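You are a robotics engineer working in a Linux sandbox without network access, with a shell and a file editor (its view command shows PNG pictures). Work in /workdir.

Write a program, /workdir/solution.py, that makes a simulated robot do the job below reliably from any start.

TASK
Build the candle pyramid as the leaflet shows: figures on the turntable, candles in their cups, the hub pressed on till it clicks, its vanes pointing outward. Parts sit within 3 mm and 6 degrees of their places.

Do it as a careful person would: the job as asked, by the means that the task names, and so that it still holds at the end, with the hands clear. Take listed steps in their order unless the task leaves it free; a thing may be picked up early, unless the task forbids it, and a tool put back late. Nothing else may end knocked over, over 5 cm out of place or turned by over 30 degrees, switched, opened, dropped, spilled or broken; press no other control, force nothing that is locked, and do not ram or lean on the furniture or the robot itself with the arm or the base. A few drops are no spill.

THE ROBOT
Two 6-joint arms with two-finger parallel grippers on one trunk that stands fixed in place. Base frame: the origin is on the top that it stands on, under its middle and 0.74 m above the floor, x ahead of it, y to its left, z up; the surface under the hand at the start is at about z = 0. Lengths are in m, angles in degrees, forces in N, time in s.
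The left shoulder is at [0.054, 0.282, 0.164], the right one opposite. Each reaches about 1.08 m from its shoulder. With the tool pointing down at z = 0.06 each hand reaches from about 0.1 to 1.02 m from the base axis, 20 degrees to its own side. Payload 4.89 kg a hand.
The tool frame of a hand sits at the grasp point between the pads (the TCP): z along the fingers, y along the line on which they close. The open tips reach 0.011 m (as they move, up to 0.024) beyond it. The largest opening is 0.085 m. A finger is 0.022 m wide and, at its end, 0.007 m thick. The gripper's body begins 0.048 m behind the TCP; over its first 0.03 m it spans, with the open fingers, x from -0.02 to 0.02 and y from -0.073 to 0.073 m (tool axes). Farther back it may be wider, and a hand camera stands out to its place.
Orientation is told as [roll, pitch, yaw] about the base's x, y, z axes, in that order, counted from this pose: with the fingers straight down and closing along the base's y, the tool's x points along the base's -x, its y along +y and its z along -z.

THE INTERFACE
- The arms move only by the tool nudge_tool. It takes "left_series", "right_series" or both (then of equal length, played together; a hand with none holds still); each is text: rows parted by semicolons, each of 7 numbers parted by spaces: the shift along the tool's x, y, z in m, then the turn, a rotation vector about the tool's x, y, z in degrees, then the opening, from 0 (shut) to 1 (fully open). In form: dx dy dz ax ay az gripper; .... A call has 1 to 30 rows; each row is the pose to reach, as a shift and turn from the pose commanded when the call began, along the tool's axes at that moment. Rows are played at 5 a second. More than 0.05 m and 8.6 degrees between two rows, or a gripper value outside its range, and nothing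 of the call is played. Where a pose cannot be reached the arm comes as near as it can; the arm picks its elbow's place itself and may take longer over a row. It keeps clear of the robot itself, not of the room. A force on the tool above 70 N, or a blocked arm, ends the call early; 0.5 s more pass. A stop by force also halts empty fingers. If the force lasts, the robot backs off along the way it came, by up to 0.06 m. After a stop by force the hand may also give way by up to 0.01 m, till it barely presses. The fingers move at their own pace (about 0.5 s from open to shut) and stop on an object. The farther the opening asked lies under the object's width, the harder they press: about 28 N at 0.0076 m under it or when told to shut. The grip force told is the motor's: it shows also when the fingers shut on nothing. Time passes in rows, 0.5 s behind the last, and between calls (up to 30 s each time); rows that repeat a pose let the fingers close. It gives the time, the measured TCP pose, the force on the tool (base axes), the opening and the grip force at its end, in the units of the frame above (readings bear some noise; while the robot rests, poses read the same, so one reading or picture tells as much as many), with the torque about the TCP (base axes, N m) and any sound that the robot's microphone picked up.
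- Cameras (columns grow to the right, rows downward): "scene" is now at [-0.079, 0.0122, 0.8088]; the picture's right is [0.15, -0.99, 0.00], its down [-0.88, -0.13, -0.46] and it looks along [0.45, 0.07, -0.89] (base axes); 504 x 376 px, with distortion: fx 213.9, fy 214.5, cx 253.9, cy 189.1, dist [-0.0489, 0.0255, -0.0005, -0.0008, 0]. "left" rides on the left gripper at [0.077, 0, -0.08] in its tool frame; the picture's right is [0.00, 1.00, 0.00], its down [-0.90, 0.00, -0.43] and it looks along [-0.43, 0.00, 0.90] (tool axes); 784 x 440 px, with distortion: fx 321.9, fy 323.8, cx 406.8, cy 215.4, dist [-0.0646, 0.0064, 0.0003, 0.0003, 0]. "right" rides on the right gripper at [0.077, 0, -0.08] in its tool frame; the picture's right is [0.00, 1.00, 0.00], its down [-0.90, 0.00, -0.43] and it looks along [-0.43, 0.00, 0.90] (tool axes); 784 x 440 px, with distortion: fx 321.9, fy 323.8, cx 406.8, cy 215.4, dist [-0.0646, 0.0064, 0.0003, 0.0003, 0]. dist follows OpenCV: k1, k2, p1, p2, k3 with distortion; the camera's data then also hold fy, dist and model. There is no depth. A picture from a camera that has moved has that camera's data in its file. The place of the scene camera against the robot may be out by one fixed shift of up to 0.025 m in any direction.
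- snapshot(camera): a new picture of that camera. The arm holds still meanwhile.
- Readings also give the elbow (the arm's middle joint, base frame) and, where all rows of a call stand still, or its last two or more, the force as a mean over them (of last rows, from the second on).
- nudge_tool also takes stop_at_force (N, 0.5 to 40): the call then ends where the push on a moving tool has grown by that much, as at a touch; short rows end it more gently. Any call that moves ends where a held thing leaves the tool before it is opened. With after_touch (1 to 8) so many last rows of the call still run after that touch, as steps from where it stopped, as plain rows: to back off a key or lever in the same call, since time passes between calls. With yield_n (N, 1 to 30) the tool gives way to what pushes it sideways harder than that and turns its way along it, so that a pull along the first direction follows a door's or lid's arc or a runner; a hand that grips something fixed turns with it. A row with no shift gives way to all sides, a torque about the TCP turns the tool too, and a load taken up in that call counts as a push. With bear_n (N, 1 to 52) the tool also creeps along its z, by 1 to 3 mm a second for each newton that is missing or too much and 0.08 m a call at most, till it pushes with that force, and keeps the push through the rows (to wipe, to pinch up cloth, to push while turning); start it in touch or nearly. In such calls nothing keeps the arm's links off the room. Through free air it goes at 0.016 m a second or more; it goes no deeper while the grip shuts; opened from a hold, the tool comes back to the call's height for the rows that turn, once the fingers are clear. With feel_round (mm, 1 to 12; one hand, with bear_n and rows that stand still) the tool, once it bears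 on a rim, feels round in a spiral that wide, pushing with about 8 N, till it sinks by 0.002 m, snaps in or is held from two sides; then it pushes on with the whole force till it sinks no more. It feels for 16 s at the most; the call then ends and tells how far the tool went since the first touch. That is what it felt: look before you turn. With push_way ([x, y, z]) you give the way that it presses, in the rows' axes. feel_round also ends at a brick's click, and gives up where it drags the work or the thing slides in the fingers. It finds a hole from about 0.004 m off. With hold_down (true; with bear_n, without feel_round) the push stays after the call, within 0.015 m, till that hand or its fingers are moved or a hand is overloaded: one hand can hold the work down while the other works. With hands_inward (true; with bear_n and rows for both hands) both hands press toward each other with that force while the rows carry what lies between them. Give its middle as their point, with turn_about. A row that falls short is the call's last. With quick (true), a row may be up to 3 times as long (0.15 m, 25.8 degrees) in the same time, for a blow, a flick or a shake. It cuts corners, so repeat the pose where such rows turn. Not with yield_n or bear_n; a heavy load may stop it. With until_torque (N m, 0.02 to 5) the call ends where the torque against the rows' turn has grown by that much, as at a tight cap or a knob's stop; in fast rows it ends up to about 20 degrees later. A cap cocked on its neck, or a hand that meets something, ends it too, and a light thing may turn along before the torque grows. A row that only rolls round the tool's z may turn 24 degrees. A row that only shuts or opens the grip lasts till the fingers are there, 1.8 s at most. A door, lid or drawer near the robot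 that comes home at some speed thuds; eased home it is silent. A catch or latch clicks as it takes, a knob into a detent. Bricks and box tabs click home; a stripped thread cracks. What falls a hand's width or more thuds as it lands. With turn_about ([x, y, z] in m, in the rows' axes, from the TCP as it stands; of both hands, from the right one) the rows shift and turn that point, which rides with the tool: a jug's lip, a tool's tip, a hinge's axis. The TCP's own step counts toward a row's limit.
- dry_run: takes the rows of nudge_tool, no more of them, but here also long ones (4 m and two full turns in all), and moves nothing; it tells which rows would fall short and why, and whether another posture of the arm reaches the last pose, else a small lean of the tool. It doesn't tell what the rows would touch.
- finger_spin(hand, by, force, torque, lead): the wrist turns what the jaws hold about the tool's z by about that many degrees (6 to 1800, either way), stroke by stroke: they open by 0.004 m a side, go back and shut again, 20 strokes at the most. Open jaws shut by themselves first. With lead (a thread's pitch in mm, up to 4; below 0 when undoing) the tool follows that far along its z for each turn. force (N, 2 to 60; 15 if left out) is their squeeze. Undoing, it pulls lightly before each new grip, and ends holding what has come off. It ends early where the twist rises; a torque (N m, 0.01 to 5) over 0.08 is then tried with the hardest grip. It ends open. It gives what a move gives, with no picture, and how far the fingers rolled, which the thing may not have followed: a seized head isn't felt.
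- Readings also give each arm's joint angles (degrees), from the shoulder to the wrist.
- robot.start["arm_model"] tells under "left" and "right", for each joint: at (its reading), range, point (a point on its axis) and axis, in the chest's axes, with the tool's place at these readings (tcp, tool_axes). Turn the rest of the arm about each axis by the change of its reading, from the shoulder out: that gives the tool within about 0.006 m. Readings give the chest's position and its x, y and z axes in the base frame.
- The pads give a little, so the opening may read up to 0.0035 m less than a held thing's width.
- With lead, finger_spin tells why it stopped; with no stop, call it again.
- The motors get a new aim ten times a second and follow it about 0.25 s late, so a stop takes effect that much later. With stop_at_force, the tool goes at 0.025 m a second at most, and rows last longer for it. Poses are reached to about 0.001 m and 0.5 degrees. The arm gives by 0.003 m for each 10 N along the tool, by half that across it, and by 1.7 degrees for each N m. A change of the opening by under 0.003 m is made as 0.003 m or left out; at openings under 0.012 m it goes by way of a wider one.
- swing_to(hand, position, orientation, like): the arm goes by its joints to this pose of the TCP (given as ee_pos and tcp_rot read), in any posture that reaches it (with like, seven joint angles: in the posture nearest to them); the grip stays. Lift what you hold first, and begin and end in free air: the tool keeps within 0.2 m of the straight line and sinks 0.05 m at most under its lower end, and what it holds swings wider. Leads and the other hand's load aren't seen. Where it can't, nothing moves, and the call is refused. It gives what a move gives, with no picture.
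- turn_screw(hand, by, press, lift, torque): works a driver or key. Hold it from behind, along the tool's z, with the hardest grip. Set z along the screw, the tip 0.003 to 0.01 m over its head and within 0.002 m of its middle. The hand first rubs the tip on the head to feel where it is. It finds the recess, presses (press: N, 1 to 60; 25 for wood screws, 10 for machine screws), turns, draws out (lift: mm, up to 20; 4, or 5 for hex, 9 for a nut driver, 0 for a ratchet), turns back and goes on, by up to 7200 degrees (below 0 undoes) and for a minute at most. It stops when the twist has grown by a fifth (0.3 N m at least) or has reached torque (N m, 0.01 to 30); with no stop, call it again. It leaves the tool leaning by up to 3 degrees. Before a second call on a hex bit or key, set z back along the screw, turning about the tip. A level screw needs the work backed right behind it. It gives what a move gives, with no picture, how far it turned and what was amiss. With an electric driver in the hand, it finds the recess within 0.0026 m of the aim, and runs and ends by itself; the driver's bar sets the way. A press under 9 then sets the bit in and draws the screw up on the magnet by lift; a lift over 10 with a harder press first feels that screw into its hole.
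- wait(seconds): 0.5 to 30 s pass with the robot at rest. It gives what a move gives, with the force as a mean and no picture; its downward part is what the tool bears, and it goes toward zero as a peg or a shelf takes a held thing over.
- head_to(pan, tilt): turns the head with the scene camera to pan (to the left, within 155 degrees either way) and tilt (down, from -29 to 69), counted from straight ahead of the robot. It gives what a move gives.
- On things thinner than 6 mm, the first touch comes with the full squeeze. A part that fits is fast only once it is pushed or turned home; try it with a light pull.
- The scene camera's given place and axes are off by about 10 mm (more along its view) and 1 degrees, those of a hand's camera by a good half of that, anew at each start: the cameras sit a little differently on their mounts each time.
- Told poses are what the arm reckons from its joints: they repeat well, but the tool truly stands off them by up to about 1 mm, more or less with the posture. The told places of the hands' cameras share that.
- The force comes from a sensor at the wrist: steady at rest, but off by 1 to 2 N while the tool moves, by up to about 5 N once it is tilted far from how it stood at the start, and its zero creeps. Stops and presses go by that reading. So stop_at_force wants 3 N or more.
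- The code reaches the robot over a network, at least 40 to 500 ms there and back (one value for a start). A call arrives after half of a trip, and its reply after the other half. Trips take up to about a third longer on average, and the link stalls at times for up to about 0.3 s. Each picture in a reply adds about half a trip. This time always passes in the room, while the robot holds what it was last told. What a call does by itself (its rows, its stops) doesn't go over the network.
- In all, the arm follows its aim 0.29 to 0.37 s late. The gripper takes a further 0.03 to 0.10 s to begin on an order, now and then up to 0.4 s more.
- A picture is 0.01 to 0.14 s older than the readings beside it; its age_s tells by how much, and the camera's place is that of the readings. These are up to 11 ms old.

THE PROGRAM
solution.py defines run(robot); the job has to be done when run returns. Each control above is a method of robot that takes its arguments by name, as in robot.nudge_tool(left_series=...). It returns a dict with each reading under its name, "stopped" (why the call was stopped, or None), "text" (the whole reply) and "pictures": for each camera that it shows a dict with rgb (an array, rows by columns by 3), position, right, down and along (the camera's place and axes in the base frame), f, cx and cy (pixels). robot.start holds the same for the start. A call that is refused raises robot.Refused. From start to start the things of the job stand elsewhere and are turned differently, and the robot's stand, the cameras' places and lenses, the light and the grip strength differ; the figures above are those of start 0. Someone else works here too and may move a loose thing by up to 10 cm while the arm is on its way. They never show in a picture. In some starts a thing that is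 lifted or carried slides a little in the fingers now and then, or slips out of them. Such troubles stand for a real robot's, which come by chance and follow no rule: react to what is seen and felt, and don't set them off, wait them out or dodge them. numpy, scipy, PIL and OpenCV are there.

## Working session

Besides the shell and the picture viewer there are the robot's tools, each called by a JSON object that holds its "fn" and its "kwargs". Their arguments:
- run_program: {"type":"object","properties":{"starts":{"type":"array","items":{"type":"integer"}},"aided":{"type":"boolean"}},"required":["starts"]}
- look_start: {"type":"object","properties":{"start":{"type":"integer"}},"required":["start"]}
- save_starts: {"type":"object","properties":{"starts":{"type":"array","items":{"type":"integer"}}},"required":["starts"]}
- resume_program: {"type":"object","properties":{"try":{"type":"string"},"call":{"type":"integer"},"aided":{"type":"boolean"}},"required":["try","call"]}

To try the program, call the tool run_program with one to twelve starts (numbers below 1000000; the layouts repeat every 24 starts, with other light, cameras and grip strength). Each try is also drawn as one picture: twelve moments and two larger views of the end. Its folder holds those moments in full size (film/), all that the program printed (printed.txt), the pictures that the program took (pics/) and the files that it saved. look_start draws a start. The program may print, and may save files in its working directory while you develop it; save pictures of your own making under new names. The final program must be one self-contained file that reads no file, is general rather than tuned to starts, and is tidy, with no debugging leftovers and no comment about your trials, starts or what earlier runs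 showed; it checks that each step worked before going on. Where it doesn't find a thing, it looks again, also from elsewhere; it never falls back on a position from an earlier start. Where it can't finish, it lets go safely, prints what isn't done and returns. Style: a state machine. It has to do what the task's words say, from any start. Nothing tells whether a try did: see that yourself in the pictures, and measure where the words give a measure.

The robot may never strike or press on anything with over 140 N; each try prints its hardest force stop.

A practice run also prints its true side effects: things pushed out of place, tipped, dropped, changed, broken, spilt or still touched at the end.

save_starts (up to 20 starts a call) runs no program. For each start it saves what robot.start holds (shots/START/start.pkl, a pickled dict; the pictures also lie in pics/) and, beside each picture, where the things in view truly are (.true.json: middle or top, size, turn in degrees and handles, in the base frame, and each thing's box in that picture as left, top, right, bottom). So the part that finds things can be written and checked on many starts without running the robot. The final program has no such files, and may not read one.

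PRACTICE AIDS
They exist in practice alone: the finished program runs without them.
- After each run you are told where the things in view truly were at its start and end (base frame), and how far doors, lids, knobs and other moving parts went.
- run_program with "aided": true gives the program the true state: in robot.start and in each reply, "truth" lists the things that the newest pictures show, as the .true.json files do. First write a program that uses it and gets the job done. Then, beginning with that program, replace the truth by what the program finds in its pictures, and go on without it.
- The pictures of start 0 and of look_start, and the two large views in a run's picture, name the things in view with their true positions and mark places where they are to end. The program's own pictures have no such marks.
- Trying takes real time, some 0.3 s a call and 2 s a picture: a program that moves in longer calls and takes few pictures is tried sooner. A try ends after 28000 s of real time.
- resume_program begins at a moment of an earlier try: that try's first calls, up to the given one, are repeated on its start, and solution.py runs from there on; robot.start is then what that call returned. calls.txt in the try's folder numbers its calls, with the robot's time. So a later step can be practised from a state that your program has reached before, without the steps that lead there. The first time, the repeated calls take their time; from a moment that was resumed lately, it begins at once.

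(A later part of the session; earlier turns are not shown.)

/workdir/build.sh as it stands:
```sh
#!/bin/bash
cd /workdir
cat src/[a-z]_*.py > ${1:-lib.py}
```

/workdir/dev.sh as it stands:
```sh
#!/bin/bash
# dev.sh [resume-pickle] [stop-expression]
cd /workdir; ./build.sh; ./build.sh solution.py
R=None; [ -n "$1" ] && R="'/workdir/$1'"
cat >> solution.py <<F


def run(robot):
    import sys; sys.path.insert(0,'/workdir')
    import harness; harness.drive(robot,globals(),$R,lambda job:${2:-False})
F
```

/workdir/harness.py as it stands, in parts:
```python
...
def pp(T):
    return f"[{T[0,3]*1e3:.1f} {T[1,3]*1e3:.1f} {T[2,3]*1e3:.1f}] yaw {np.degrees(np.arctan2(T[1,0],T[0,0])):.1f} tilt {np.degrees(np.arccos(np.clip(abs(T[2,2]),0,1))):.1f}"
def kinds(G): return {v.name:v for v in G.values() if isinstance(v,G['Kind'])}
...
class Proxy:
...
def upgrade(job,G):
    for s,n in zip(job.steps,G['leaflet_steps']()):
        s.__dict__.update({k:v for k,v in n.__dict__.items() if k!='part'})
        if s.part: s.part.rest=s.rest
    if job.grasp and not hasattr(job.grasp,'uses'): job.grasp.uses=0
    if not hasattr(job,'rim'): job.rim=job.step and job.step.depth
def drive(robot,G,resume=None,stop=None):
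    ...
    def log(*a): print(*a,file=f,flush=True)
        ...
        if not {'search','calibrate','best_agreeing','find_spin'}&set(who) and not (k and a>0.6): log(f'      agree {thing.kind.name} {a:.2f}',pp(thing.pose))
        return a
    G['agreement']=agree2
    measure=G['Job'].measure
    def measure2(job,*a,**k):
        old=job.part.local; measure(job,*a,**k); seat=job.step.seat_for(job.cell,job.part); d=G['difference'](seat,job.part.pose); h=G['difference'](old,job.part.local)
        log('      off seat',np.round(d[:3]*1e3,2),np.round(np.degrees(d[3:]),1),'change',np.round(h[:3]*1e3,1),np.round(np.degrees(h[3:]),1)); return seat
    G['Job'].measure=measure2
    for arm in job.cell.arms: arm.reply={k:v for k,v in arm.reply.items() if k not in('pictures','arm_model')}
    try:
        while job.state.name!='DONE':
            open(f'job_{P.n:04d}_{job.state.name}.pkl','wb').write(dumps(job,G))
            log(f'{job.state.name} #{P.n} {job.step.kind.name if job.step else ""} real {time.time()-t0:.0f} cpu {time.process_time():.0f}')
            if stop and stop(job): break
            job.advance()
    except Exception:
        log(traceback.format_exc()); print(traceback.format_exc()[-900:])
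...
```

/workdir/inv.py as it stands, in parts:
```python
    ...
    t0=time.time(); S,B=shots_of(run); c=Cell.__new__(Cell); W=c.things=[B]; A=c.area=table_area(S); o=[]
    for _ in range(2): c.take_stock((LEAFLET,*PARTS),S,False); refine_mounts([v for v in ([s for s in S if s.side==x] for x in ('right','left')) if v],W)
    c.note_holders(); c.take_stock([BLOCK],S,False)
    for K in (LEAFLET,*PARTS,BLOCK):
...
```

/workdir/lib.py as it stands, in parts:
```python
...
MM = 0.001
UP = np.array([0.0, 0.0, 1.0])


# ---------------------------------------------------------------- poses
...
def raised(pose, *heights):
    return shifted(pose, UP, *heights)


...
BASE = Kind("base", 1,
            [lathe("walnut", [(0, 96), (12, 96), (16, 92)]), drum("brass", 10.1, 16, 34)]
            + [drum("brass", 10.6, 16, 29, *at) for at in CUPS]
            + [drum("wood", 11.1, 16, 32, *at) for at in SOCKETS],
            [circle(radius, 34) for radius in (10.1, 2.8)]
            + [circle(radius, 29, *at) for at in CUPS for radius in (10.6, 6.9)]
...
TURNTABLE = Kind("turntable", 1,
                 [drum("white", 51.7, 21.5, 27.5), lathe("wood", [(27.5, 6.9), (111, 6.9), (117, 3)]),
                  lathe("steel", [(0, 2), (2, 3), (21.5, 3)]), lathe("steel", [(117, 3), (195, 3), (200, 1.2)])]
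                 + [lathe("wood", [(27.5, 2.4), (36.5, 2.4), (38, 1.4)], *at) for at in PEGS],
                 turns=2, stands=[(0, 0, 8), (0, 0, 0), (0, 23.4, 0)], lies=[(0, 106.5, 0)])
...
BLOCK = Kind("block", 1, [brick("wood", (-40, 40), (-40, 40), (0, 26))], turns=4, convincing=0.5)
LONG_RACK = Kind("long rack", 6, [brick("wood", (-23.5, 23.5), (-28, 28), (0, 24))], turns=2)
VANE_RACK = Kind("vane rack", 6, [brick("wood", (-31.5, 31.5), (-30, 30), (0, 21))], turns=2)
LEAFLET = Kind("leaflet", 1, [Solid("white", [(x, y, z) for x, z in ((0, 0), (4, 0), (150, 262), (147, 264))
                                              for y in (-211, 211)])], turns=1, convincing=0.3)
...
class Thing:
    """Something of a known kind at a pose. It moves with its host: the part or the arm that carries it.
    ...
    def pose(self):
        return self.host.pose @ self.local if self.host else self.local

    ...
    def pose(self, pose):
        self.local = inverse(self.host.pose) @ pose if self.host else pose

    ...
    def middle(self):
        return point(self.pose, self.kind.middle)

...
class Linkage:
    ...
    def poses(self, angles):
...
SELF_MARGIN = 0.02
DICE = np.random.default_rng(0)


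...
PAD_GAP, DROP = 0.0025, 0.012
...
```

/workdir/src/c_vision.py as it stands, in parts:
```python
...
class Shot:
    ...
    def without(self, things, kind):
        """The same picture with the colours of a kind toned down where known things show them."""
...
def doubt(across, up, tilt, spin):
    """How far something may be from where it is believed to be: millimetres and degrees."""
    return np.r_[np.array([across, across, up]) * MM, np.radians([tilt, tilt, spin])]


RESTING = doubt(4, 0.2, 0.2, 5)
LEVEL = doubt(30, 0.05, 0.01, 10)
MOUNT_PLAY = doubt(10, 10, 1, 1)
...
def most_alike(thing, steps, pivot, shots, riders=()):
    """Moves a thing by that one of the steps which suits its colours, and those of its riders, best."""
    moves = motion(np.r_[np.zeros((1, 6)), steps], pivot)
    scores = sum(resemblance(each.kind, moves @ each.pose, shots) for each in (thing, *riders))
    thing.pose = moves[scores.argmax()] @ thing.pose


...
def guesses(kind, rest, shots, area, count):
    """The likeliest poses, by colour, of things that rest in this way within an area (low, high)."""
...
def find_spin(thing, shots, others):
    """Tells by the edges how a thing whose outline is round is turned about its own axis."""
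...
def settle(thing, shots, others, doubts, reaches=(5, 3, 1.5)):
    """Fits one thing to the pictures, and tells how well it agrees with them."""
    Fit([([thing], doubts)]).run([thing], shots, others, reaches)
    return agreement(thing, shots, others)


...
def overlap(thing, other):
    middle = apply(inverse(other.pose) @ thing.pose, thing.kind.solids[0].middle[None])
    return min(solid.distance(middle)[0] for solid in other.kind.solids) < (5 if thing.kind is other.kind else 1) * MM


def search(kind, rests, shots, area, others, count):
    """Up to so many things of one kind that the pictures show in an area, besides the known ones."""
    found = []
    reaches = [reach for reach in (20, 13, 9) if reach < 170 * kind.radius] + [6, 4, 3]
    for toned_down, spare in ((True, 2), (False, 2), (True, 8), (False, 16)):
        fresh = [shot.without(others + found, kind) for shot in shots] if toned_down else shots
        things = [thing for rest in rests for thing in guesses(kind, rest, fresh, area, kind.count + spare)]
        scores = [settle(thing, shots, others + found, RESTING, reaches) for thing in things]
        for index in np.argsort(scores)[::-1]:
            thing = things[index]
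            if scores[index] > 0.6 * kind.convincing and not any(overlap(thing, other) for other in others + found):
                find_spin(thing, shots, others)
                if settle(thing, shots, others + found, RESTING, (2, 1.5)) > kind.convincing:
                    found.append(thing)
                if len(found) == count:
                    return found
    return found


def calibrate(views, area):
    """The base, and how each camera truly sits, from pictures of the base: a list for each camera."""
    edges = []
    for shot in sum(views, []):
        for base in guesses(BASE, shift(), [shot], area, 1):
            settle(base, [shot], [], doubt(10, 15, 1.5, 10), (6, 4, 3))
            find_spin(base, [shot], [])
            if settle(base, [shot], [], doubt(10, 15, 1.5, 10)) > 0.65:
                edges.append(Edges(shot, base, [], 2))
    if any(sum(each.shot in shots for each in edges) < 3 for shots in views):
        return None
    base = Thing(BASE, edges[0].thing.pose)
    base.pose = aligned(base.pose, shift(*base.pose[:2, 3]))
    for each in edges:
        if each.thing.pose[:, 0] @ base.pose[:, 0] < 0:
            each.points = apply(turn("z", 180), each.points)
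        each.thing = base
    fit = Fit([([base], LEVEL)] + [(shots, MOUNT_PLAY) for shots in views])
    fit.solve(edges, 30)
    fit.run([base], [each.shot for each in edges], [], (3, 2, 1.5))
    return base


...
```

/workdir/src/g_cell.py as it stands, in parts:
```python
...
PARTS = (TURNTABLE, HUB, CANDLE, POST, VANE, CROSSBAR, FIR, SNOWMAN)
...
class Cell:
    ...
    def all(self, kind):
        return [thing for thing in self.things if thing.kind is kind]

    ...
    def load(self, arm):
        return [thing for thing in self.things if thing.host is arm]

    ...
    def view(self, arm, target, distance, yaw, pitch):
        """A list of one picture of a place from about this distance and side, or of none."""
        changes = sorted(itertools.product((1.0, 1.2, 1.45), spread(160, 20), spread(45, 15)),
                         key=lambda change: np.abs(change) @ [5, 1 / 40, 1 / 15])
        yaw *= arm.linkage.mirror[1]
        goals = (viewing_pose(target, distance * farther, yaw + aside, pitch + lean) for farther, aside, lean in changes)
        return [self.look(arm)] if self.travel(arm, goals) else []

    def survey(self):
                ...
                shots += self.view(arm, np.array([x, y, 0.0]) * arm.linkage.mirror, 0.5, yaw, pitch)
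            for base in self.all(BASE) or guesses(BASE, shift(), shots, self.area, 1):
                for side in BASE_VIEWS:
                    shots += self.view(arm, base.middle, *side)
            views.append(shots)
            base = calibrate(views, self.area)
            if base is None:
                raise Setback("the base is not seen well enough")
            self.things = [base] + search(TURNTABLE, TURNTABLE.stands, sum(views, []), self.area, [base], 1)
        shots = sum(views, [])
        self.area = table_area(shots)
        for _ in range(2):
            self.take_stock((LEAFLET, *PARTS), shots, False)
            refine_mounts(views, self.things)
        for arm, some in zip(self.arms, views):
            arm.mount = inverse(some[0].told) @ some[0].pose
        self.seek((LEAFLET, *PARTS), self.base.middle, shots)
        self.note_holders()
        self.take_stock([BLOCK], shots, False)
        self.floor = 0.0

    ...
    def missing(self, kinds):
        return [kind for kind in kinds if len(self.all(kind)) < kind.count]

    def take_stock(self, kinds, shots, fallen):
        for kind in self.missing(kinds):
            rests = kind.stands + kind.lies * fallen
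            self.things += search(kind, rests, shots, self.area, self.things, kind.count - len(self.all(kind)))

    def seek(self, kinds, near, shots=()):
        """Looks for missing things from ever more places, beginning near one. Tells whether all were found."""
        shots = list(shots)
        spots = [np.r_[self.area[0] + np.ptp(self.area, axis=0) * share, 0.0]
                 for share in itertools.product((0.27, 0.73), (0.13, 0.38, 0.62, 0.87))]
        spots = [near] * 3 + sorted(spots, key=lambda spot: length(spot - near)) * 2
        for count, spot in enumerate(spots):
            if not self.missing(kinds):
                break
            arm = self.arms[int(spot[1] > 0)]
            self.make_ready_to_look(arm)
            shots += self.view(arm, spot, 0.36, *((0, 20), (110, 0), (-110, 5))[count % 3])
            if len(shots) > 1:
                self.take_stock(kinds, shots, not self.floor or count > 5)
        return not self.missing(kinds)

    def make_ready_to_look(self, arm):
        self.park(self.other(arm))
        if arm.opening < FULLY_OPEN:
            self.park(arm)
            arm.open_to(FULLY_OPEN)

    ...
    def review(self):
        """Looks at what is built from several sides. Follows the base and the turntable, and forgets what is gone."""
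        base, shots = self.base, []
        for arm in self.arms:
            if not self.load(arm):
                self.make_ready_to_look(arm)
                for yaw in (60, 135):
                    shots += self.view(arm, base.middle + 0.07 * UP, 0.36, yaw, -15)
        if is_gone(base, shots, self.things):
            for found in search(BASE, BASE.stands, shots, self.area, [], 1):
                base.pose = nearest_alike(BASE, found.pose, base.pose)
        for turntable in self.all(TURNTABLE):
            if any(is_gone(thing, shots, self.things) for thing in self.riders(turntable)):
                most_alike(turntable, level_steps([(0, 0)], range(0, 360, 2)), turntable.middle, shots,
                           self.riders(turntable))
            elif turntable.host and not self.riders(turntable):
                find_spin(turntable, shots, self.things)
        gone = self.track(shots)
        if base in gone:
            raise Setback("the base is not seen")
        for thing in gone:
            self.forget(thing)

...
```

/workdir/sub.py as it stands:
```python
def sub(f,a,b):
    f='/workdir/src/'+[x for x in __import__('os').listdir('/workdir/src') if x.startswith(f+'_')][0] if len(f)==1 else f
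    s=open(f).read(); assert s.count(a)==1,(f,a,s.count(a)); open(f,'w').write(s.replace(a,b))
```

```bash
cd /workdir && export OMP_NUM_THREADS=1 && python - <<'E'
from sub import sub
sub('b','(-30, 30), (0, 21))','(-30, 30), (0, 20.5))')
sub('f','DICE = np.random.default_rng(0)\n','')
sub('a','UP = np.array([0.0, 0.0, 1.0])\n','UP = np.array([0.0, 0.0, 1.0])\nDICE = np.random.default_rng(0)\n')
sub('c','LEVEL = doubt(','TUMBLED = doubt(4, 2, 3, 5)\nLEVEL = doubt(')
s=open('src/c_vision.py').read()
a=s.index('def search('); b=s.index('def calibrate(')
s=s[:a]+'''def tumbled(thing, shots):
    """A copy of a thing, lifted and tipped as its colours suggest."""
    thing = Thing(thing.kind, thing.pose)
    for size in (1.0, 0.6, 0.3):
        most_alike(thing, DICE.normal(size=(1500, 6)) * doubt(5, 6, 12, 8) * size, thing.middle, shots)
    return thing


def search(kind, shots, area, others, count=1, fallen=False):
    """Up to so many things of one kind that the pictures show in an area, besides the known ones.

    A fallen thing may lie on its side, on top of something or against it.
    """
    found, rests, doubts = [], kind.stands, RESTING
    if fallen:
        rests, doubts = [each for rest in kind.stands[-1:] + kind.lies for each in raised(rest, 0.0, 0.02)], TUMBLED
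    reaches = [reach for reach in (20, 13, 9) if reach < 170 * kind.radius] + [6, 4, 3]
    for toned_down, spare in ((True, 2), (False, 2), (True, 8), (False, 16))[:2 if fallen else 4]:
        fresh = [shot.without(others + found, kind) for shot in shots] if toned_down else shots
        things = [thing for rest in rests for thing in guesses(kind, rest, fresh, area, kind.count + spare)]
        things += [tumbled(thing, fresh) for thing in things if fallen]
        scores = [settle(thing, shots, others + found, doubts, reaches) for thing in things]
        for index in np.argsort(scores)[::-1]:
            thing = things[index]
            if scores[index] > 0.6 * kind.convincing and not any(overlap(thing, other) for other in others + found):
                find_spin(thing, shots, others)
                if settle(thing, shots, others + found, doubts, (2, 1.5)) > kind.convincing:
                    found.append(thing)
                if len(found) == count:
                    return found
    return found


'''+s[b:]
s=s.replace('kind.stands[-1:] + kind.lies','kind.stands + kind.lies')
open('src/c_vision.py','w').write(s)
sub('g','search(TURNTABLE, TURNTABLE.stands, sum(views, []), self.area, [base], 1)','search(TURNTABLE, sum(views, []), self.area, [base])')
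sub('g','search(BASE, BASE.stands, shots, self.area, [], 1)','search(BASE, shots, self.area, [])')
sub('g','''    def take_stock(self, kinds, shots, fallen):
        for kind in self.missing(kinds):
            rests = kind.stands + kind.lies * fallen
            self.things += search(kind, rests, shots, self.area, self.things, kind.count - len(self.all(kind)))
''','''    def take_stock(self, kinds, shots, fallen=False):
        for kind in self.missing(kinds):
            for thing in search(kind, shots, self.area, self.things, kind.count - len(self.all(kind)), fallen):
                self.things += self.examine(thing) if fallen else [thing]

    def examine(self, thing):
        """Looks at a find from nearby and from all round. Gives a list of it as it truly lies, or an empty one."""
        arm = self.arm_to_look_at(thing.middle)
        shots = [shot for yaw in (0, 115, -115) for shot in self.view(arm, thing.middle, 0.25, yaw, -5)]
        around = thing.middle[:2] + np.array([[-1], [1]]) * (0.02 + thing.kind.radius)
        return search(thing.kind, shots, around, self.things, fallen=True) if len(shots) > 1 else [thing]
''')
s=open('src/g_cell.py').read(); s=s.replace('shots, False)','shots)'); open('src/g_cell.py','w').write(s)
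sub('g','''            arm = self.arms[int(spot[1] > 0)]
            self.make_ready_to_look(arm)
            shots += self.view(arm, spot,''','''            shots += self.view(self.arm_to_look_at(spot), spot,''')
sub('g','''beginning near one. Tells whether all were found."""''','''beginning near one."""''')
sub('g','''        return not self.missing(kinds)

''','''
    def arm_to_look_at(self, place):
        arm = self.arms[int(place[1] > 0)]
        self.make_ready_to_look(arm)
        return arm

''')
sub('inv.py',"(LEAFLET,*PARTS),S,False)","(LEAFLET,*PARTS),S)"); sub('inv.py',"[BLOCK],S,False)","[BLOCK],S)")
sub('harness.py',"""    for arm in job.cell.arms: arm.reply=""","""    if os.path.exists('/workdir/drop.txt'):
        chance=eval(open('/workdir/drop.txt').read()); rng=np.random.default_rng(int(abs(sum(robot.start['pictures']['left']['rgb'][:9,:9].ravel().tolist()))) if robot.start.get('pictures',{}).get('left') else chance.get('seed',0))
        play=G['Arm'].play; dropped=set()
        def play2(arm,poses,**o):
            if job.state.name=='CARRY' and job.cell.load(arm) and job.step not in dropped and rng.random()<chance.get(job.part.kind.name,0):
                dropped.add(job.step); poses=list(poses); play(arm,poses[:1+int(rng.random()*chance.get('far',0.8)*len(poses))])
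                log('FORCED DROP',job.part.kind.name,pp(job.part.pose))
                for arm.opening in (min(0.085,arm.width+0.012),0.0): play(arm,[arm.aim]*3)
                arm.reply['stopped']='forced drop'; return False
            return play(arm,poses,**o)
        G['Arm'].play=play2
    examine=G['Cell'].examine
    def examine2(cell,thing):
        r=examine(cell,thing); log('EXAMINED',thing.kind.name,pp(thing.pose),'->',[(pp(t.pose),np.round(G['Rotation'].from_matrix(t.pose[:3,:3]).as_euler('xyz',degrees=True))) for t in r]); return r
    G['Cell'].examine=examine2
    for arm in job.cell.arms: arm.reply=""")
sub('harness.py',"np.arccos(np.clip(abs(T[2,2]),0,1))","np.arccos(np.clip(T[2,2],-1,1))")
sub('harness.py',"    if not hasattr(job,'rim')","    if job.grasp and not hasattr(job.grasp,'pick'): job.grasp.pick=job.grasp.tool; job.grasp.stopover=None\n    if not hasattr(job,'rim')")
E
./build.sh; cp -r v v_old; ls runs | grep '^028' | xargs -P 2 -n 1 python inv.py; cp v_old/world*.pkl v/; rm -r v_old
```

```text
028_start73 15s 259 MB leafle 0.78|turnta 0.80|hub 0.95|candle 0.89|post 0.85|vane 0.81|crossb 0.91|fir 0.74|snowma 0.65|block 0.90
028_start72 16s 261 MB leafle 0.89|turnta 0.90|hub 0.93|candle 0.86|post 0.84|vane 0.80|crossb 0.93|fir 0.85|snowma 0.68|block 0.55
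028_start75 15s 259 MB leafle 0.85|turnta 0.93|hub 0.97|candle 0.86|post 0.87|vane 0.81|crossb 0.94|fir 0.84|snowma 0.67|block 0.26
028_start74 22s 257 MB leafle 0.87|turnta 0.91|hub 0.96|candle 0.88|post 0.80|vane 0.80|crossb 0.93|fir 0.81|snowma 0.71|block 0.90
028_start76 22s 256 MB leafle 0.84|turnta 0.85|hub 0.89|candle 0.84|post 0.83|vane 0.81|crossb 0.82|fir 0.88|snowma 0.72|block 0.90
028_start77 17s 259 MB leafle 0.83|turnta 0.86|hub 0.95|candle 0.90|post 0.85|vane 0.83|crossb 0.96|fir 0.89|snowma 0.70|block 0.94
028_start80 15s 260 MB leafle 0.79|turnta 0.83|hub 0.96|candle 0.90|post 0.79|vane 0.83|crossb 0.89|fir 0.82|snowma 0.74|block 0.94
028_start78 19s 259 MB leafle 0.86|turnta 0.88|hub 0.96|candle 0.86|post 0.84|vane 0.79|crossb 0.96|fir 0.82|snowma 0.69|block 0.94
028_start81 22s 257 MB leafle 0.91|turnta 0.90|hub 0.95|candle 0.85|post 0.84|vane 0.80|crossb 0.91|fir 0.85|snowma 0.72|block 0.94
028_start82 22s 264 MB leafle 0.82|turnta 0.88|hub 0.96|candle 0.87|post 0.80|vane 0.83|crossb 0.89|fir 0.88|snowma 0.73|block 0.96
```

```bash
cd /workdir && rm -f drop.txt && ./dev.sh && rm -rf runs/02[0-7]_*/pics runs/01*/pics
```

```text
(no output)
```

{"fn": "run_program", "kwargs": {"starts": [83,84,85,86,87,88,89,90,91,93], "aided": true}}

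```text
start 83: the program ran to its end; ended at 1423 s after 661 calls; force stops 0; side effects: none; picture: runs/029_start83/film.png
truly, at the start (base frame, m): pyramid base middle [0.336, 0.037, 0.017], turned -82.0 degrees; turntable middle [0.131, -0.016, 0.1], turned 96.0 degrees; turned fir middle [0.438, 0.516, 0.028], turned 42.0 degrees; snowman middle [0.475, 0.281, 0.023], turned 0.0 degrees; turned post middle [0.368, 0.427, 0.093], turned -94.0 degrees; turned post middle [0.366, 0.381, 0.093], turned -94.0 degrees; small candle middle [0.363, 0.335, 0.044], turned -94.0 degrees; small candle middle [0.36, 0.289, 0.044], turned -94.0 degrees; small candle middle [0.357, 0.243, 0.044], turned -94.0 degrees; small candle middle [0.354, 0.197, 0.044], turned -94.0 degrees; crossbar middle [0.339, -0.383, 0.006], turned 4.0 degrees; fan vane middle [0.229, -0.131, 0.018], turned -14.0 degrees; fan vane middle [0.215, -0.191, 0.018], turned -14.0 degrees; fan vane middle [0.2, -0.252, 0.018], turned -14.0 degrees; fan vane middle [0.39, -0.188, 0.018], turned 5.0 degrees; fan vane middle [0.396, -0.249, 0.018], turned 5.0 degrees
truly, at the end (base frame, m): pyramid base middle [0.336, 0.036, 0.017], turned -82.0 degrees; turntable middle [0.336, 0.037, 0.116], turned 98.0 degrees; turned fir middle [0.303, 0.032, 0.071], turned -102.0 degrees; snowman middle [0.368, 0.041, 0.066], turned 125.0 degrees; turned post middle [0.325, 0.108, 0.101], turned 166.0 degrees; turned post middle [0.346, -0.035, 0.101], turned 49.0 degrees; small candle middle [0.382, 0.099, 0.052], turned -124.0 degrees; small candle middle [0.398, -0.011, 0.052], turned 56.0 degrees; small candle middle [0.289, -0.026, 0.052], turned -104.0 degrees; small candle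 middle [0.273, 0.083, 0.052], turned -9.0 degrees; crossbar middle [0.336, 0.037, 0.176], turned 98.0 degrees; fan vane middle [0.398, 0.013, 0.229], turned -21.0 degrees; fan vane middle [0.273, 0.06, 0.228], turned 159.0 degrees; fan vane middle [0.284, -0.005, 0.229], turned -141.0 degrees; fan vane middle [0.346, -0.029, 0.229], turned -81.0 degrees; fan vane middle [0.325, 0.103, 0.228], turned 99.0 degrees
GRIP: the crossbar is not where it was
The pyramid is built.
done 17 calls 661 real 1793 cpu 208

start 84: the program ran to its end; ended at 2318 s after 857 calls; force stops 0; side effects: none; picture: runs/029_start84/film.png
truly, at the start (base frame, m): pyramid base middle [0.302, -0.059, 0.017], turned -100.0 degrees; turntable middle [0.22, 0.142, 0.108], turned -123.0 degrees; turned fir middle [0.31, 0.263, 0.028], turned 8.0 degrees; turned post middle [0.408, 0.338, 0.093], turned -91.0 degrees; turned post middle [0.407, 0.292, 0.093], turned -91.0 degrees; small candle middle [0.406, 0.246, 0.044], turned -91.0 degrees; small candle middle [0.405, 0.2, 0.044], turned -91.0 degrees; small candle middle [0.405, 0.154, 0.044], turned -91.0 degrees; small candle middle [0.404, 0.108, 0.044], turned -91.0 degrees; crossbar middle [0.221, -0.475, 0.006], turned -39.0 degrees; fan vane middle [0.292, -0.21, 0.018], turned 1.0 degrees; fan vane middle [0.294, -0.272, 0.018], turned 2.0 degrees; fan vane middle [0.296, -0.334, 0.018], turned 2.0 degrees; fan vane middle [0.456, -0.261, 0.018], turned 16.0 degrees; fan vane middle [0.474, -0.32, 0.018], turned 16.0 degrees; fan vane middle [0.492, -0.379, 0.018], turned 16.0 degrees
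truly, at the end (base frame, m): pyramid base middle [0.303, -0.059, 0.017], turned -100.0 degrees; turntable middle [0.303, -0.059, 0.116], turned 80.0 degrees; turned fir middle [0.335, -0.065, 0.071], turned 108.0 degrees; snowman middle [0.27, -0.054, 0.066], turned 143.0 degrees; turned post middle [0.291, -0.13, 0.101], turned -155.0 degrees; turned post middle [0.315, 0.012, 0.101], turned 105.0 degrees; small candle middle [0.239, -0.104, 0.052], turned 70.0 degrees; small candle middle [0.258, 0.005, 0.052], turned -66.0 degrees; small candle middle [0.348, -0.123, 0.052], turned 172.0 degrees; small candle middle [0.366, -0.014, 0.052], turned 107.0 degrees; crossbar middle [0.303, -0.059, 0.176], turned -100.0 degrees; fan vane middle [0.292, -0.21, 0.018], turned 1.0 degrees; fan vane middle [0.294, -0.272, 0.018], turned 2.0 degrees; fan vane middle [0.296, -0.334, 0.018], turned 2.0 degrees; fan vane middle [0.456, -0.261, 0.018], turned 16.0 degrees; fan vane middle [0.474, -0.32, 0.018], turned 16.0 degrees
GRIP: the hub is not where it was
Not in place: hub, vane, vane, vane, vane, vane, vane.
done 10 calls 857 real 3961 cpu 2145

start 85: the program ran to its end; ended at 1715 s after 688 calls; force stops 0; side effects: none; picture: runs/029_start85/film.png
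truly, at the start (base frame, m): pyramid base middle [0.335, 0.022, 0.017], turned -85.0 degrees; turntable middle [0.051, 0.18, 0.093], turned -97.0 degrees; turned fir middle [0.461, 0.169, 0.028], turned -164.0 degrees; turned post middle [0.38, 0.412, 0.093], turned -97.0 degrees; turned post middle [0.374, 0.367, 0.093], turned -97.0 degrees; small candle middle [0.369, 0.321, 0.044], turned -97.0 degrees; small candle middle [0.363, 0.275, 0.044], turned -97.0 degrees; small candle middle [0.358, 0.23, 0.044], turned -97.0 degrees; small candle middle [0.353, 0.184, 0.044], turned -97.0 degrees; crossbar middle [0.456, -0.317, 0.006], turned -1.0 degrees; fan vane middle [0.29, -0.123, 0.018], turned 0.0 degrees; fan vane middle [0.29, -0.185, 0.018], turned 0.0 degrees; fan vane middle [0.29, -0.247, 0.018], turned 0.0 degrees; fan vane middle [0.475, -0.121, 0.018], turned 1.0 degrees; fan vane middle [0.477, -0.183, 0.018], turned 1.0 degrees; fan vane middle [0.479, -0.244, 0.018], turned 2.0 degrees
truly, at the end (base frame, m): pyramid base middle [0.335, 0.023, 0.017], turned -84.0 degrees; turntable middle [0.335, 0.023, 0.116], turned 97.0 degrees; turned fir middle [0.367, 0.027, 0.071], turned 4.0 degrees; snowman middle [0.302, 0.019, 0.066], turned -29.0 degrees; turned post middle [0.342, -0.049, 0.101], turned -155.0 degrees; turned post middle [0.328, 0.094, 0.101], turned -162.0 degrees; small candle middle [0.275, 0.072, 0.052], turned -35.0 degrees; small candle middle [0.384, 0.083, 0.052], turned 167.0 degrees; small candle middle [0.285, -0.038, 0.052], turned -8.0 degrees; small candle middle [0.395, -0.027, 0.052], turned 101.0 degrees; crossbar middle [0.335, 0.023, 0.176], turned 96.0 degrees; fan vane middle [0.342, -0.043, 0.229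], turned -84.0 degrees; fan vane middle [0.388, 0.063, 0.228], turned 36.0 degrees; fan vane middle [0.281, -0.016, 0.229], turned -144.0 degrees; fan vane middle [0.273, 0.05, 0.228], turned 156.0 degrees; fan vane middle [0.396, -0.003, 0.229], turned -24.0 degrees
LINE_UP: the candle does not line up
The pyramid is built.
done 17 calls 688 real 1978 cpu 235

start 86: the program ran to its end; ended at 1276 s after 635 calls; force stops 0; side effects: none; picture: runs/029_start86/film.png
truly, at the start (base frame, m): pyramid base middle [0.262, 0.016, 0.017], turned 90.0 degrees; turntable middle [0.167, 0.24, 0.093], turned 48.0 degrees; turned fir middle [0.44, 0.277, 0.028], turned -141.0 degrees; snowman middle [0.464, 0.505, 0.023], turned -137.0 degrees; turned post middle [0.35, 0.423, 0.093], turned -85.0 degrees; turned post middle [0.354, 0.377, 0.093], turned -85.0 degrees; small candle middle [0.357, 0.332, 0.044], turned -85.0 degrees; small candle middle [0.361, 0.286, 0.044], turned -85.0 degrees; small candle middle [0.365, 0.24, 0.044], turned -85.0 degrees; small candle middle [0.368, 0.194, 0.044], turned -85.0 degrees; crossbar middle [0.596, -0.329, 0.006], turned 92.0 degrees; fan vane middle [0.285, -0.14, 0.018], turned -6.0 degrees; fan vane middle [0.279, -0.202, 0.018], turned -6.0 degrees; fan vane middle [0.272, -0.263, 0.018], turned -6.0 degrees; fan vane middle [0.488, -0.051, 0.018], turned -15.0 degrees; fan vane middle [0.472, -0.111, 0.018], turned -15.0 degrees
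truly, at the end (base frame, m): pyramid base middle [0.262, 0.016, 0.017], turned 90.0 degrees; turntable middle [0.262, 0.016, 0.116], turned 88.0 degrees; turned fir middle [0.295, 0.015, 0.071], turned 152.0 degrees; snowman middle [0.229, 0.017, 0.066], turned 107.0 degrees; turned post middle [0.262, 0.088, 0.101], turned 41.0 degrees; turned post middle [0.261, -0.056, 0.101], turned -143.0 degrees; small candle middle [0.207, 0.071, 0.052], turned 14.0 degrees; small candle middle [0.317, 0.071, 0.052], turned -180.0 degrees; small candle middle [0.317, -0.04, 0.052], turned 75.0 degrees; small candle middle [0.207, -0.039, 0.052], turned 30.0 degrees; crossbar middle [0.262, 0.016, 0.176], turned -90.0 degrees; fan vane middle [0.319, -0.018, 0.229], turned -31.0 degrees; fan vane middle [0.203, -0.016, 0.229], turned -151.0 degrees; fan vane middle [0.26, -0.05, 0.229], turned -91.0 degrees; fan vane middle [0.205, 0.051, 0.229], turned 149.0 degrees; fan vane middle [0.263, 0.083, 0.229], turned 89.0 degrees
The pyramid is built.
done 17 calls 635 real 1663 cpu 180

start 87: the program ran to its end; ended at 1570 s after 706 calls; force stops 0; side effects: none; picture: runs/029_start87/film.png
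truly, at the start (base frame, m): pyramid base middle [0.291, -0.067, 0.017], turned 97.0 degrees; turntable middle [0.274, 0.176, 0.108], turned -105.0 degrees; turned fir middle [0.447, 0.13, 0.028], turned 21.0 degrees; snowman middle [0.127, 0.049, 0.023], turned 35.0 degrees; turned post middle [0.385, 0.315, 0.093], turned -90.0 degrees; turned post middle [0.385, 0.269, 0.093], turned -90.0 degrees; small candle middle [0.385, 0.223, 0.044], turned -90.0 degrees; small candle middle [0.385, 0.177, 0.044], turned -90.0 degrees; small candle middle [0.385, 0.131, 0.044], turned -90.0 degrees; small candle middle [0.385, 0.085, 0.044], turned -90.0 degrees; fan vane middle [0.289, -0.238, 0.018], turned -17.0 degrees; fan vane middle [0.271, -0.298, 0.018], turned -17.0 degrees; fan vane middle [0.253, -0.357, 0.018], turned -17.0 degrees; fan vane middle [0.525, -0.166, 0.018], turned 12.0 degrees; fan vane middle [0.538, -0.227, 0.018], turned 12.0 degrees; fan vane middle [0.55, -0.288, 0.018], turned 12.0 degrees
truly, at the end (base frame, m): pyramid base middle [0.292, -0.067, 0.017], turned 97.0 degrees; turntable middle [0.291, -0.067, 0.116], turned -84.0 degrees; turned fir middle [0.259, -0.071, 0.071], turned 15.0 degrees; snowman middle [0.324, -0.064, 0.066], turned 58.0 degrees; turned post middle [0.283, 0.004, 0.101], turned 17.0 degrees; turned post middle [0.301, -0.139, 0.101], turned 82.0 degrees; small candle middle [0.339, -0.005, 0.052], turned 147.0 degrees; small candle middle [0.353, -0.115, 0.052], turned 141.0 degrees; small candle middle [0.244, -0.129, 0.052], turned -125.0 degrees; small candle middle [0.23, -0.02, 0.052], turned 161.0 degrees; crossbar middle [0.292, -0.067, 0.176], turned 98.0 degrees; fan vane middle [0.345,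 -0.028, 0.229], turned 36.0 degrees; fan vane middle [0.237, -0.107, 0.228], turned -144.0 degrees; fan vane middle [0.285, -0.001, 0.229], turned 96.0 degrees; fan vane middle [0.352, -0.095, 0.229], turned -24.0 degrees; fan vane middle [0.23, -0.04, 0.228], turned 156.0 degrees
GRIP: the fir is not where it was
GRIP: the fir is not where it was
The pyramid is built.
done 17 calls 706 real 1937 cpu 216

start 88: the program ran to its end; ended at 1529 s after 694 calls; force stops 0; side effects: none; picture: runs/029_start88/film.png
truly, at the start (base frame, m): pyramid base middle [0.39, 0.048, 0.017], turned -86.0 degrees; turntable middle [0.229, 0.369, 0.093], turned -23.0 degrees; turned fir middle [0.308, 0.445, 0.028], turned -106.0 degrees; snowman middle [0.13, 0.149, 0.023], turned 116.0 degrees; turned post middle [0.396, 0.429, 0.093], turned -83.0 degrees; turned post middle [0.402, 0.383, 0.093], turned -83.0 degrees; small candle middle [0.408, 0.337, 0.044], turned -83.0 degrees; small candle middle [0.414, 0.292, 0.044], turned -83.0 degrees; small candle middle [0.42, 0.246, 0.044], turned -83.0 degrees; small candle middle [0.426, 0.2, 0.044], turned -83.0 degrees; crossbar middle [0.476, -0.401, 0.006], turned 52.0 degrees; fan vane middle [0.216, -0.091, 0.018], turned -1.0 degrees; fan vane middle [0.215, -0.153, 0.018], turned -1.0 degrees; fan vane middle [0.215, -0.215, 0.018], turned -1.0 degrees; fan vane middle [0.411, -0.107, 0.018], turned 18.0 degrees; fan vane middle [0.429, -0.166, 0.018], turned 18.0 degrees
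truly, at the end (base frame, m): pyramid base middle [0.39, 0.048, 0.017], turned -86.0 degrees; turntable middle [0.389, 0.048, 0.116], turned 93.0 degrees; turned fir middle [0.422, 0.05, 0.071], turned 158.0 degrees; snowman middle [0.357, 0.046, 0.065], turned -144.0 degrees; turned post middle [0.394, -0.024, 0.101], turned -157.0 degrees; turned post middle [0.385, 0.12, 0.101], turned -166.0 degrees; small candle middle [0.441, 0.107, 0.052], turned -151.0 degrees; small candle middle [0.339, -0.011, 0.052], turned -25.0 degrees; small candle middle [0.448, -0.003, 0.052], turned 106.0 degrees; small candle middle [0.331, 0.1, 0.052], turned -8.0 degrees; crossbar middle [0.39, 0.048, 0.176], turned -86.0 degrees; fan vane middle [0.33, 0.078, 0.228], turned 154.0 degrees; fan vane middle [0.385, 0.115, 0.229], turned 93.0 degrees; fan vane middle [0.449, 0.018, 0.229], turned -27.0 degrees; fan vane middle [0.333, 0.012, 0.228], turned -147.0 degrees; fan vane middle [0.393, -0.018, 0.229], turned -87.0 degrees
CARRY: the left arm was held up: stopped in row 10 (left hand): the held thing left the tool; the commanded pose is now the measured one
The snowman has slipped out.
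The pyramid is built.
done 17 calls 694 real 1950 cpu 257

start 89: the program ran to its end; ended at 1549 s after 625 calls; force stops 0; side effects: none; picture: runs/029_start89/film.png
truly, at the start (base frame, m): pyramid base middle [0.379, -0.029, 0.017], turned -89.0 degrees; turntable middle [0.103, 0.188, 0.093], turned -130.0 degrees; turned fir middle [0.323, 0.283, 0.028], turned 163.0 degrees; snowman middle [0.345, 0.34, 0.023], turned 35.0 degrees; turned post middle [0.434, 0.338, 0.093], turned -85.0 degrees; turned post middle [0.439, 0.292, 0.093], turned -85.0 degrees; small candle middle [0.443, 0.247, 0.044], turned -85.0 degrees; small candle middle [0.447, 0.201, 0.044], turned -85.0 degrees; small candle middle [0.451, 0.155, 0.044], turned -85.0 degrees; small candle middle [0.455, 0.109, 0.044], turned -85.0 degrees; crossbar middle [0.435, -0.494, 0.006], turned 88.0 degrees; fan vane middle [0.135, -0.146, 0.018], turned 29.0 degrees; fan vane middle [0.166, -0.2, 0.018], turned 29.0 degrees; fan vane middle [0.196, -0.254, 0.018], turned 29.0 degrees; fan vane middle [0.449, -0.208, 0.018], turned 32.0 degrees; fan vane middle [0.483, -0.261, 0.018], turned 32.0 degrees
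truly, at the end (base frame, m): pyramid base middle [0.379, -0.029, 0.017], turned -89.0 degrees; turntable middle [0.378, -0.029, 0.116], turned -87.0 degrees; turned fir middle [0.411, -0.027, 0.071], turned -48.0 degrees; snowman middle [0.346, -0.03, 0.065], turned -16.0 degrees; turned post middle [0.377, 0.043, 0.101], turned -74.0 degrees; turned post middle [0.381, -0.101, 0.101], turned -125.0 degrees; small candle middle [0.325, -0.085, 0.052], turned -76.0 degrees; small candle middle [0.323, 0.025, 0.052], turned 2.0 degrees; small candle middle [0.435, -0.082, 0.052], turned 116.0 degrees; small candle middle [0.432, 0.028, 0.052], turned -148.0 degrees; crossbar middle [0.379, -0.029, 0.176], turned 91.0 degrees; fan vane middle [0.319, 0.002, 0.228], turned 153.0 degrees; fan vane middle [0.437, -0.059, 0.229], turned -27.0 degrees; fan vane middle [0.375, 0.038, 0.229], turned 93.0 degrees; fan vane middle [0.434, 0.007, 0.229], turned 33.0 degrees; fan vane middle [0.381, -0.095, 0.228], turned -87.0 degrees
The pyramid is built.
done 17 calls 625 real 1847 cpu 212

start 90: the program ran to its end; ended at 1815 s after 814 calls; force stops 0; side effects: none; picture: runs/029_start90/film.png
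truly, at the start (base frame, m): pyramid base middle [0.253, -0.05, 0.017], turned 93.0 degrees; turntable middle [0.264, 0.235, 0.1], turned -21.0 degrees; turned fir middle [0.159, 0.269, 0.028], turned -158.0 degrees; snowman middle [0.195, 0.375, 0.023], turned -57.0 degrees; turned post middle [0.464, 0.338, 0.093], turned -102.0 degrees; turned post middle [0.455, 0.293, 0.093], turned -102.0 degrees; small candle middle [0.445, 0.248, 0.044], turned -102.0 degrees; small candle middle [0.436, 0.203, 0.044], turned -102.0 degrees; small candle middle [0.427, 0.158, 0.044], turned -102.0 degrees; small candle middle [0.418, 0.113, 0.044], turned -102.0 degrees; crossbar middle [0.347, -0.479, 0.006], turned -115.0 degrees; fan vane middle [0.286, -0.2, 0.018], turned 0.0 degrees; fan vane middle [0.286, -0.262, 0.018], turned 0.0 degrees; fan vane middle [0.287, -0.325, 0.018], turned 1.0 degrees; fan vane middle [0.542, -0.186, 0.018], turned 1.0 degrees; fan vane middle [0.543, -0.248, 0.018], turned 1.0 degrees
truly, at the end (base frame, m): pyramid base middle [0.253, -0.049, 0.017], turned 93.0 degrees; turntable middle [0.253, -0.049, 0.116], turned -89.0 degrees; turned fir middle [0.22, -0.05, 0.071], turned 78.0 degrees; snowman middle [0.286, -0.049, 0.066], turned -2.0 degrees; turned post middle [0.256, -0.121, 0.101], turned -154.0 degrees; turned post middle [0.249, 0.023, 0.101], turned -97.0 degrees; small candle middle [0.31, -0.102, 0.052], turned 79.0 degrees; small candle middle [0.306, 0.008, 0.052], turned 67.0 degrees; small candle middle [0.195, 0.003, 0.052], turned -136.0 degrees; crossbar middle [0.252, -0.049, 0.176], turned -87.0 degrees; fan vane middle [0.195, -0.084, 0.228], turned -149.0 degrees; fan vane middle [0.286, -0.262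, 0.018], turned 0.0 degrees; fan vane middle [0.287, -0.324, 0.018], turned 0.0 degrees; fan vane middle [0.542, -0.186, 0.018], turned 0.0 degrees; fan vane middle [0.543, -0.248, 0.018], turned 0.0 degrees; fan vane middle [0.442, -0.162, 0.006], turned 33.0 degrees
GRIP: the snowman is not where it was
CHECK: the vane does not sit right
CARRY: the right arm was held up: stopped in row 19 (right hand): the held thing left the tool; the commanded pose is now the measured one
The vane has slipped out.
LINE_UP: the vane does not line up
LINE_UP: the vane does not line up
LINE_UP: the vane does not line up
LINE_UP: the vane does not line up
CARRY: there is no way to the seat
CARRY: there is no way to the seat
LINE_UP: the vane does not line up
LINE_UP: the vane does not line up
Not in place: vane, vane, vane, vane, vane, vane.
done 11 calls 814 real 2083 cpu 206

start 91: the program ran to its end; ended at 1388 s after 642 calls; force stops 0; side effects: none; picture: runs/029_start91/film.png
truly, at the start (base frame, m): pyramid base middle [0.226, -0.012, 0.017], turned 2.0 degrees; turntable middle [0.197, 0.288, 0.1], turned 167.0 degrees; snowman middle [0.415, 0.419, 0.023], turned 55.0 degrees; turned post middle [0.439, 0.319, 0.093], turned -102.0 degrees; turned post middle [0.429, 0.274, 0.093], turned -102.0 degrees; small candle middle [0.42, 0.229, 0.044], turned -102.0 degrees; small candle middle [0.411, 0.184, 0.044], turned -102.0 degrees; small candle middle [0.401, 0.139, 0.044], turned -102.0 degrees; small candle middle [0.392, 0.094, 0.044], turned -102.0 degrees; crossbar middle [0.487, -0.372, 0.006], turned 174.0 degrees; fan vane middle [0.301, -0.202, 0.018], turned -4.0 degrees; fan vane middle [0.297, -0.264, 0.018], turned -4.0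 degrees; fan vane middle [0.293, -0.326, 0.018], turned -4.0 degrees; fan vane middle [0.481, -0.143, 0.018], turned -9.0 degrees; fan vane middle [0.472, -0.205, 0.018], turned -9.0 degrees; fan vane middle [0.463, -0.266, 0.018], turned -8.0 degrees
truly, at the end (base frame, m): pyramid base middle [0.226, -0.013, 0.017], turned 2.0 degrees; turntable middle [0.226, -0.013, 0.116], turned 1.0 degrees; turned fir middle [0.227, -0.046, 0.071], turned 149.0 degrees; snowman middle [0.226, 0.02, 0.066], turned -79.0 degrees; turned post middle [0.298, -0.01, 0.101], turned 10.0 degrees; turned post middle [0.154, -0.016, 0.101], turned 86.0 degrees; small candle middle [0.173, -0.07, 0.052], turned -3.0 degrees; small candle middle [0.169, 0.04, 0.052], turned 124.0 degrees; small candle middle [0.283, -0.066, 0.052], turned -19.0 degrees; small candle middle [0.279, 0.044, 0.052], turned 30.0 degrees; crossbar middle [0.226, -0.013, 0.176], turned -178.0 degrees; fan vane middle [0.16, -0.015, 0.229], turned -179.0 degrees; fan vane middle [0.261, -0.07, 0.229], turned -59.0 degrees; fan vane middle [0.293, -0.012, 0.229], turned 1.0 degrees; fan vane middle [0.194, -0.072, 0.229], turned -119.0 degrees; fan vane middle [0.192, 0.044, 0.229], turned 121.0 degrees
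The pyramid is built.
done 17 calls 642 real 1813 cpu 211

start 93: the program ran to its end; ended at 1356 s after 658 calls; force stops 0; side effects: none; picture: runs/029_start93/film.png
truly, at the start (base frame, m): pyramid base middle [0.266, -0.006, 0.017], turned -104.0 degrees; turntable middle [0.045, 0.162, 0.1], turned -162.0 degrees; turned fir middle [0.244, 0.315, 0.028], turned -180.0 degrees; snowman middle [0.115, 0.047, 0.023], turned -3.0 degrees; turned post middle [0.362, 0.402, 0.093], turned -81.0 degrees; turned post middle [0.369, 0.356, 0.093], turned -81.0 degrees; small candle middle [0.376, 0.311, 0.044], turned -81.0 degrees; small candle middle [0.383, 0.265, 0.044], turned -81.0 degrees; small candle middle [0.39, 0.22, 0.044], turned -81.0 degrees; small candle middle [0.397, 0.174, 0.044], turned -81.0 degrees; crossbar middle [0.481, -0.426, 0.006], turned 19.0 degrees; fan vane middle [0.204, -0.174, 0.018], turned -1.0 degrees; fan vane middle [0.203, -0.236, 0.018], turned -1.0 degrees; fan vane middle [0.202, -0.298, 0.018], turned -1.0 degrees; fan vane middle [0.456, -0.175, 0.018], turned -10.0 degrees; fan vane middle [0.446, -0.236, 0.018], turned -10.0 degrees
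truly, at the end (base frame, m): pyramid base middle [0.267, -0.007, 0.017], turned -103.0 degrees; turntable middle [0.267, -0.007, 0.116], turned -104.0 degrees; turned fir middle [0.235, 0.001, 0.071], turned 82.0 degrees; snowman middle [0.299, -0.014, 0.066], turned -55.0 degrees; turned post middle [0.251, -0.077, 0.101], turned -86.0 degrees; turned post middle [0.284, 0.063, 0.101], turned 57.0 degrees; small candle middle [0.227, 0.06, 0.052], turned -18.0 degrees; small candle middle [0.201, -0.047, 0.052], turned -19.0 degrees; small candle middle [0.308, -0.073, 0.052], turned 94.0 degrees; small candle middle [0.334, 0.034, 0.052], turned 21.0 degrees; crossbar middle [0.267, -0.007, 0.176], turned 76.0 degrees; fan vane middle [0.331, 0.012, 0.229], turned 16.0 degrees; fan vane middle [0.219, 0.039, 0.228], turned 136.0 degrees; fan vane middle [0.203, -0.026, 0.228], turned -164.0 degrees; fan vane middle [0.282, 0.058, 0.229], turned 76.0 degrees; fan vane middle [0.315, -0.052, 0.229], turned -44.0 degrees
GRIP: the fir is not where it was
The pyramid is built.
done 17 calls 658 real 1702 cpu 178
```

```bash
cd /workdir && export OMP_NUM_THREADS=1 && grep -n "EXAMINED\|PRINT\|^SEEK" runs/029_start84/log.txt | cut -c1-200 | head -30; grep "EXAMINED" runs/029_start{83,87,88,90,93}/log.txt | cut -c10-220; grep -B6 "PRINT GRIP" runs/029_start{84,87}/log.txt | grep "agree\|^.*GRIP #"| cut -c1-150
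```

```text
560:PRINT GRIP: the hub is not where it was
577:SEEK #431 hub real 1061 cpu 115
590:EXAMINED hub [123.3 -184.9 34.9] yaw -132.2 tilt 178.7 -> [('[123.1 -184.6 33.0] yaw -167.4 tilt 179.0', array([ 180.,    1., -167.]))]
612:SEEK #466 hub real 1394 cpu 307
628:EXAMINED hub [124.4 -185.1 32.4] yaw -157.5 tilt 178.7 -> [('[123.3 -185.2 33.1] yaw -154.8 tilt 177.7', array([-179.,    2., -155.]))]
651:SEEK #505 hub real 1740 cpu 501
667:EXAMINED hub [124.8 -186.2 32.7] yaw -175.1 tilt 178.2 -> [('[123.6 -186.2 33.0] yaw -162.9 tilt 178.1', array([ 180.,    2., -163.]))]
689:SEEK #543 hub real 2016 cpu 689
705:EXAMINED hub [124.4 -187.3 32.4] yaw -147.5 tilt 178.0 -> [('[123.4 -187.4 33.1] yaw -153.1 tilt 178.2', array([ 180.,    2., -153.]))]
726:SEEK #580 hub real 2257 cpu 875
742:EXAMINED hub [124.1 -187.2 33.1] yaw -178.7 tilt 176.3 -> [('[123.8 -188.5 33.0] yaw 160.3 tilt 178.6', array([179.,   1., 160.]))]
764:SEEK #618 hub real 2457 cpu 1019
779:EXAMINED hub [125.4 -189.3 32.2] yaw -154.5 tilt 177.1 -> [('[124.2 -189.3 32.8] yaw -145.4 tilt 178.5', array([ 180.,    2., -145.]))]
802:SEEK #656 hub real 2684 cpu 1184
817:EXAMINED hub [126.1 -190.4 32.2] yaw -92.8 tilt 177.1 -> [('[125.0 -190.0 32.7] yaw -134.1 tilt 178.8', array([-179.,    1., -134.]))]
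839:SEEK #693 hub real 2956 cpu 1383
855:EXAMINED hub [126.3 -191.0 32.4] yaw -118.6 tilt 178.0 -> [('[125.4 -191.0 33.2] yaw -117.5 tilt 178.7', array([-180.,    1., -118.]))]
884:SEEK #738 hub real 3205 cpu 1567
900:EXAMINED hub [126.1 -191.8 32.3] yaw -136.6 tilt 178.2 -> [('[125.1 -191.6 33.1] yaw 173.9 tilt 178.2', array([179.,   2., 174.]))]
921:SEEK #775 hub real 3446 cpu 1756
939:EXAMINED hub [126.7 -192.3 32.7] yaw -130.0 tilt 177.7 -> [('[125.6 -192.3 32.8] yaw 164.8 tilt 178.5', array([179.,   1., 165.]))]
961:SEEK #815 hub real 3705 cpu 1954
976:EXAMINED hub [127.7 -193.1 33.0] yaw -168.0 tilt 178.4 -> [('[126.7 -193.2 33.0] yaw -151.3 tilt 178.8', array([ 180.,    1., -151.]))]
999:PRINT Not in place: hub, vane, vane, vane, vane, vane, vane.
start83/log.txt:EXAMINED crossbar [402.1 -386.4 -0.1] yaw 4.1 tilt 1.1 -> [('[402.2 -386.7 0.1] yaw 4.1 tilt 0.1', array([-0., -0.,  4.]))]
start87/log.txt:EXAMINED fir [447.6 129.6 -1.0] yaw 19.9 tilt 0.6 -> [('[447.6 129.5 -0.5] yaw -3.7 tilt 0.3', array([-0., -0., -4.]))]
start87/log.txt:EXAMINED fir [453.9 100.4 -0.9] yaw 15.6 tilt 1.2 -> [('[453.5 100.1 -0.4] yaw -2.3 tilt 0.4', array([-0.,  0., -2.]))]
start88/log.txt:EXAMINED snowman [200.8 101.9 0.8] yaw -10.6 tilt 1.2 -> [('[201.5 101.4 -0.3] yaw -12.8 tilt 0.7', array([  1.,  -0., -13.]))]
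start90/log.txt:EXAMINED snowman [225.3 286.7 0.5] yaw 6.0 tilt 0.8 -> [('[225.5 286.6 0.5] yaw -6.6 tilt 0.3', array([ 0.,  0., -7.]))]
start90/log.txt:EXAMINED vane [403.0 -196.1 2.0] yaw 38.2 tilt 32.8 -> [('[402.9 -196.4 1.9] yaw 38.0 tilt 33.0', array([-32.,   8.,  38.]))]
start90/log.txt:EXAMINED vane [404.7 -196.4 2.6] yaw 37.5 tilt 34.0 -> [('[404.3 -196.0 2.0] yaw 37.2 tilt 32.9', array([-32.,   8.,  37.]))]
start90/log.txt:EXAMINED vane [405.8 -196.8 1.9] yaw 36.0 tilt 34.7 -> [('[405.5 -196.5 1.6] yaw 35.7 tilt 33.3', array([-32.,   8.,  36.]))]
start93/log.txt:EXAMINED fir [192.2 299.9 0.3] yaw -4.2 tilt 0.5 -> [('[192.2 299.8 -0.5] yaw -9.4 tilt 0.2', array([ 0.,  0., -9.]))]
runs/029_start84/log.txt-GRIP #409 hub real 1026 cpu 112
runs/029_start84/log.txt-      agree hub 0.92 [101.7 -271.4 0.9] yaw 29.2 tilt 0.4
runs/029_start84/log.txt-      agree hub 0.03 [103.3 -268.0 0.8] yaw 29.8 tilt 0.3
runs/029_start87/log.txt-GRIP #117 fir real 294 cpu 49
runs/029_start87/log.txt-      agree fir 0.77 [447.7 130.1 0.1] yaw -14.0 tilt 0.2
runs/029_start87/log.txt-      agree fir 0.00 [447.8 132.1 0.1] yaw -13.9 tilt 0.2
runs/029_start87/log.txt-GRIP #159 fir real 406 cpu 73
runs/029_start87/log.txt-      agree fir 0.01 [448.1 129.4 -0.6] yaw -3.6 tilt 0.3
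```

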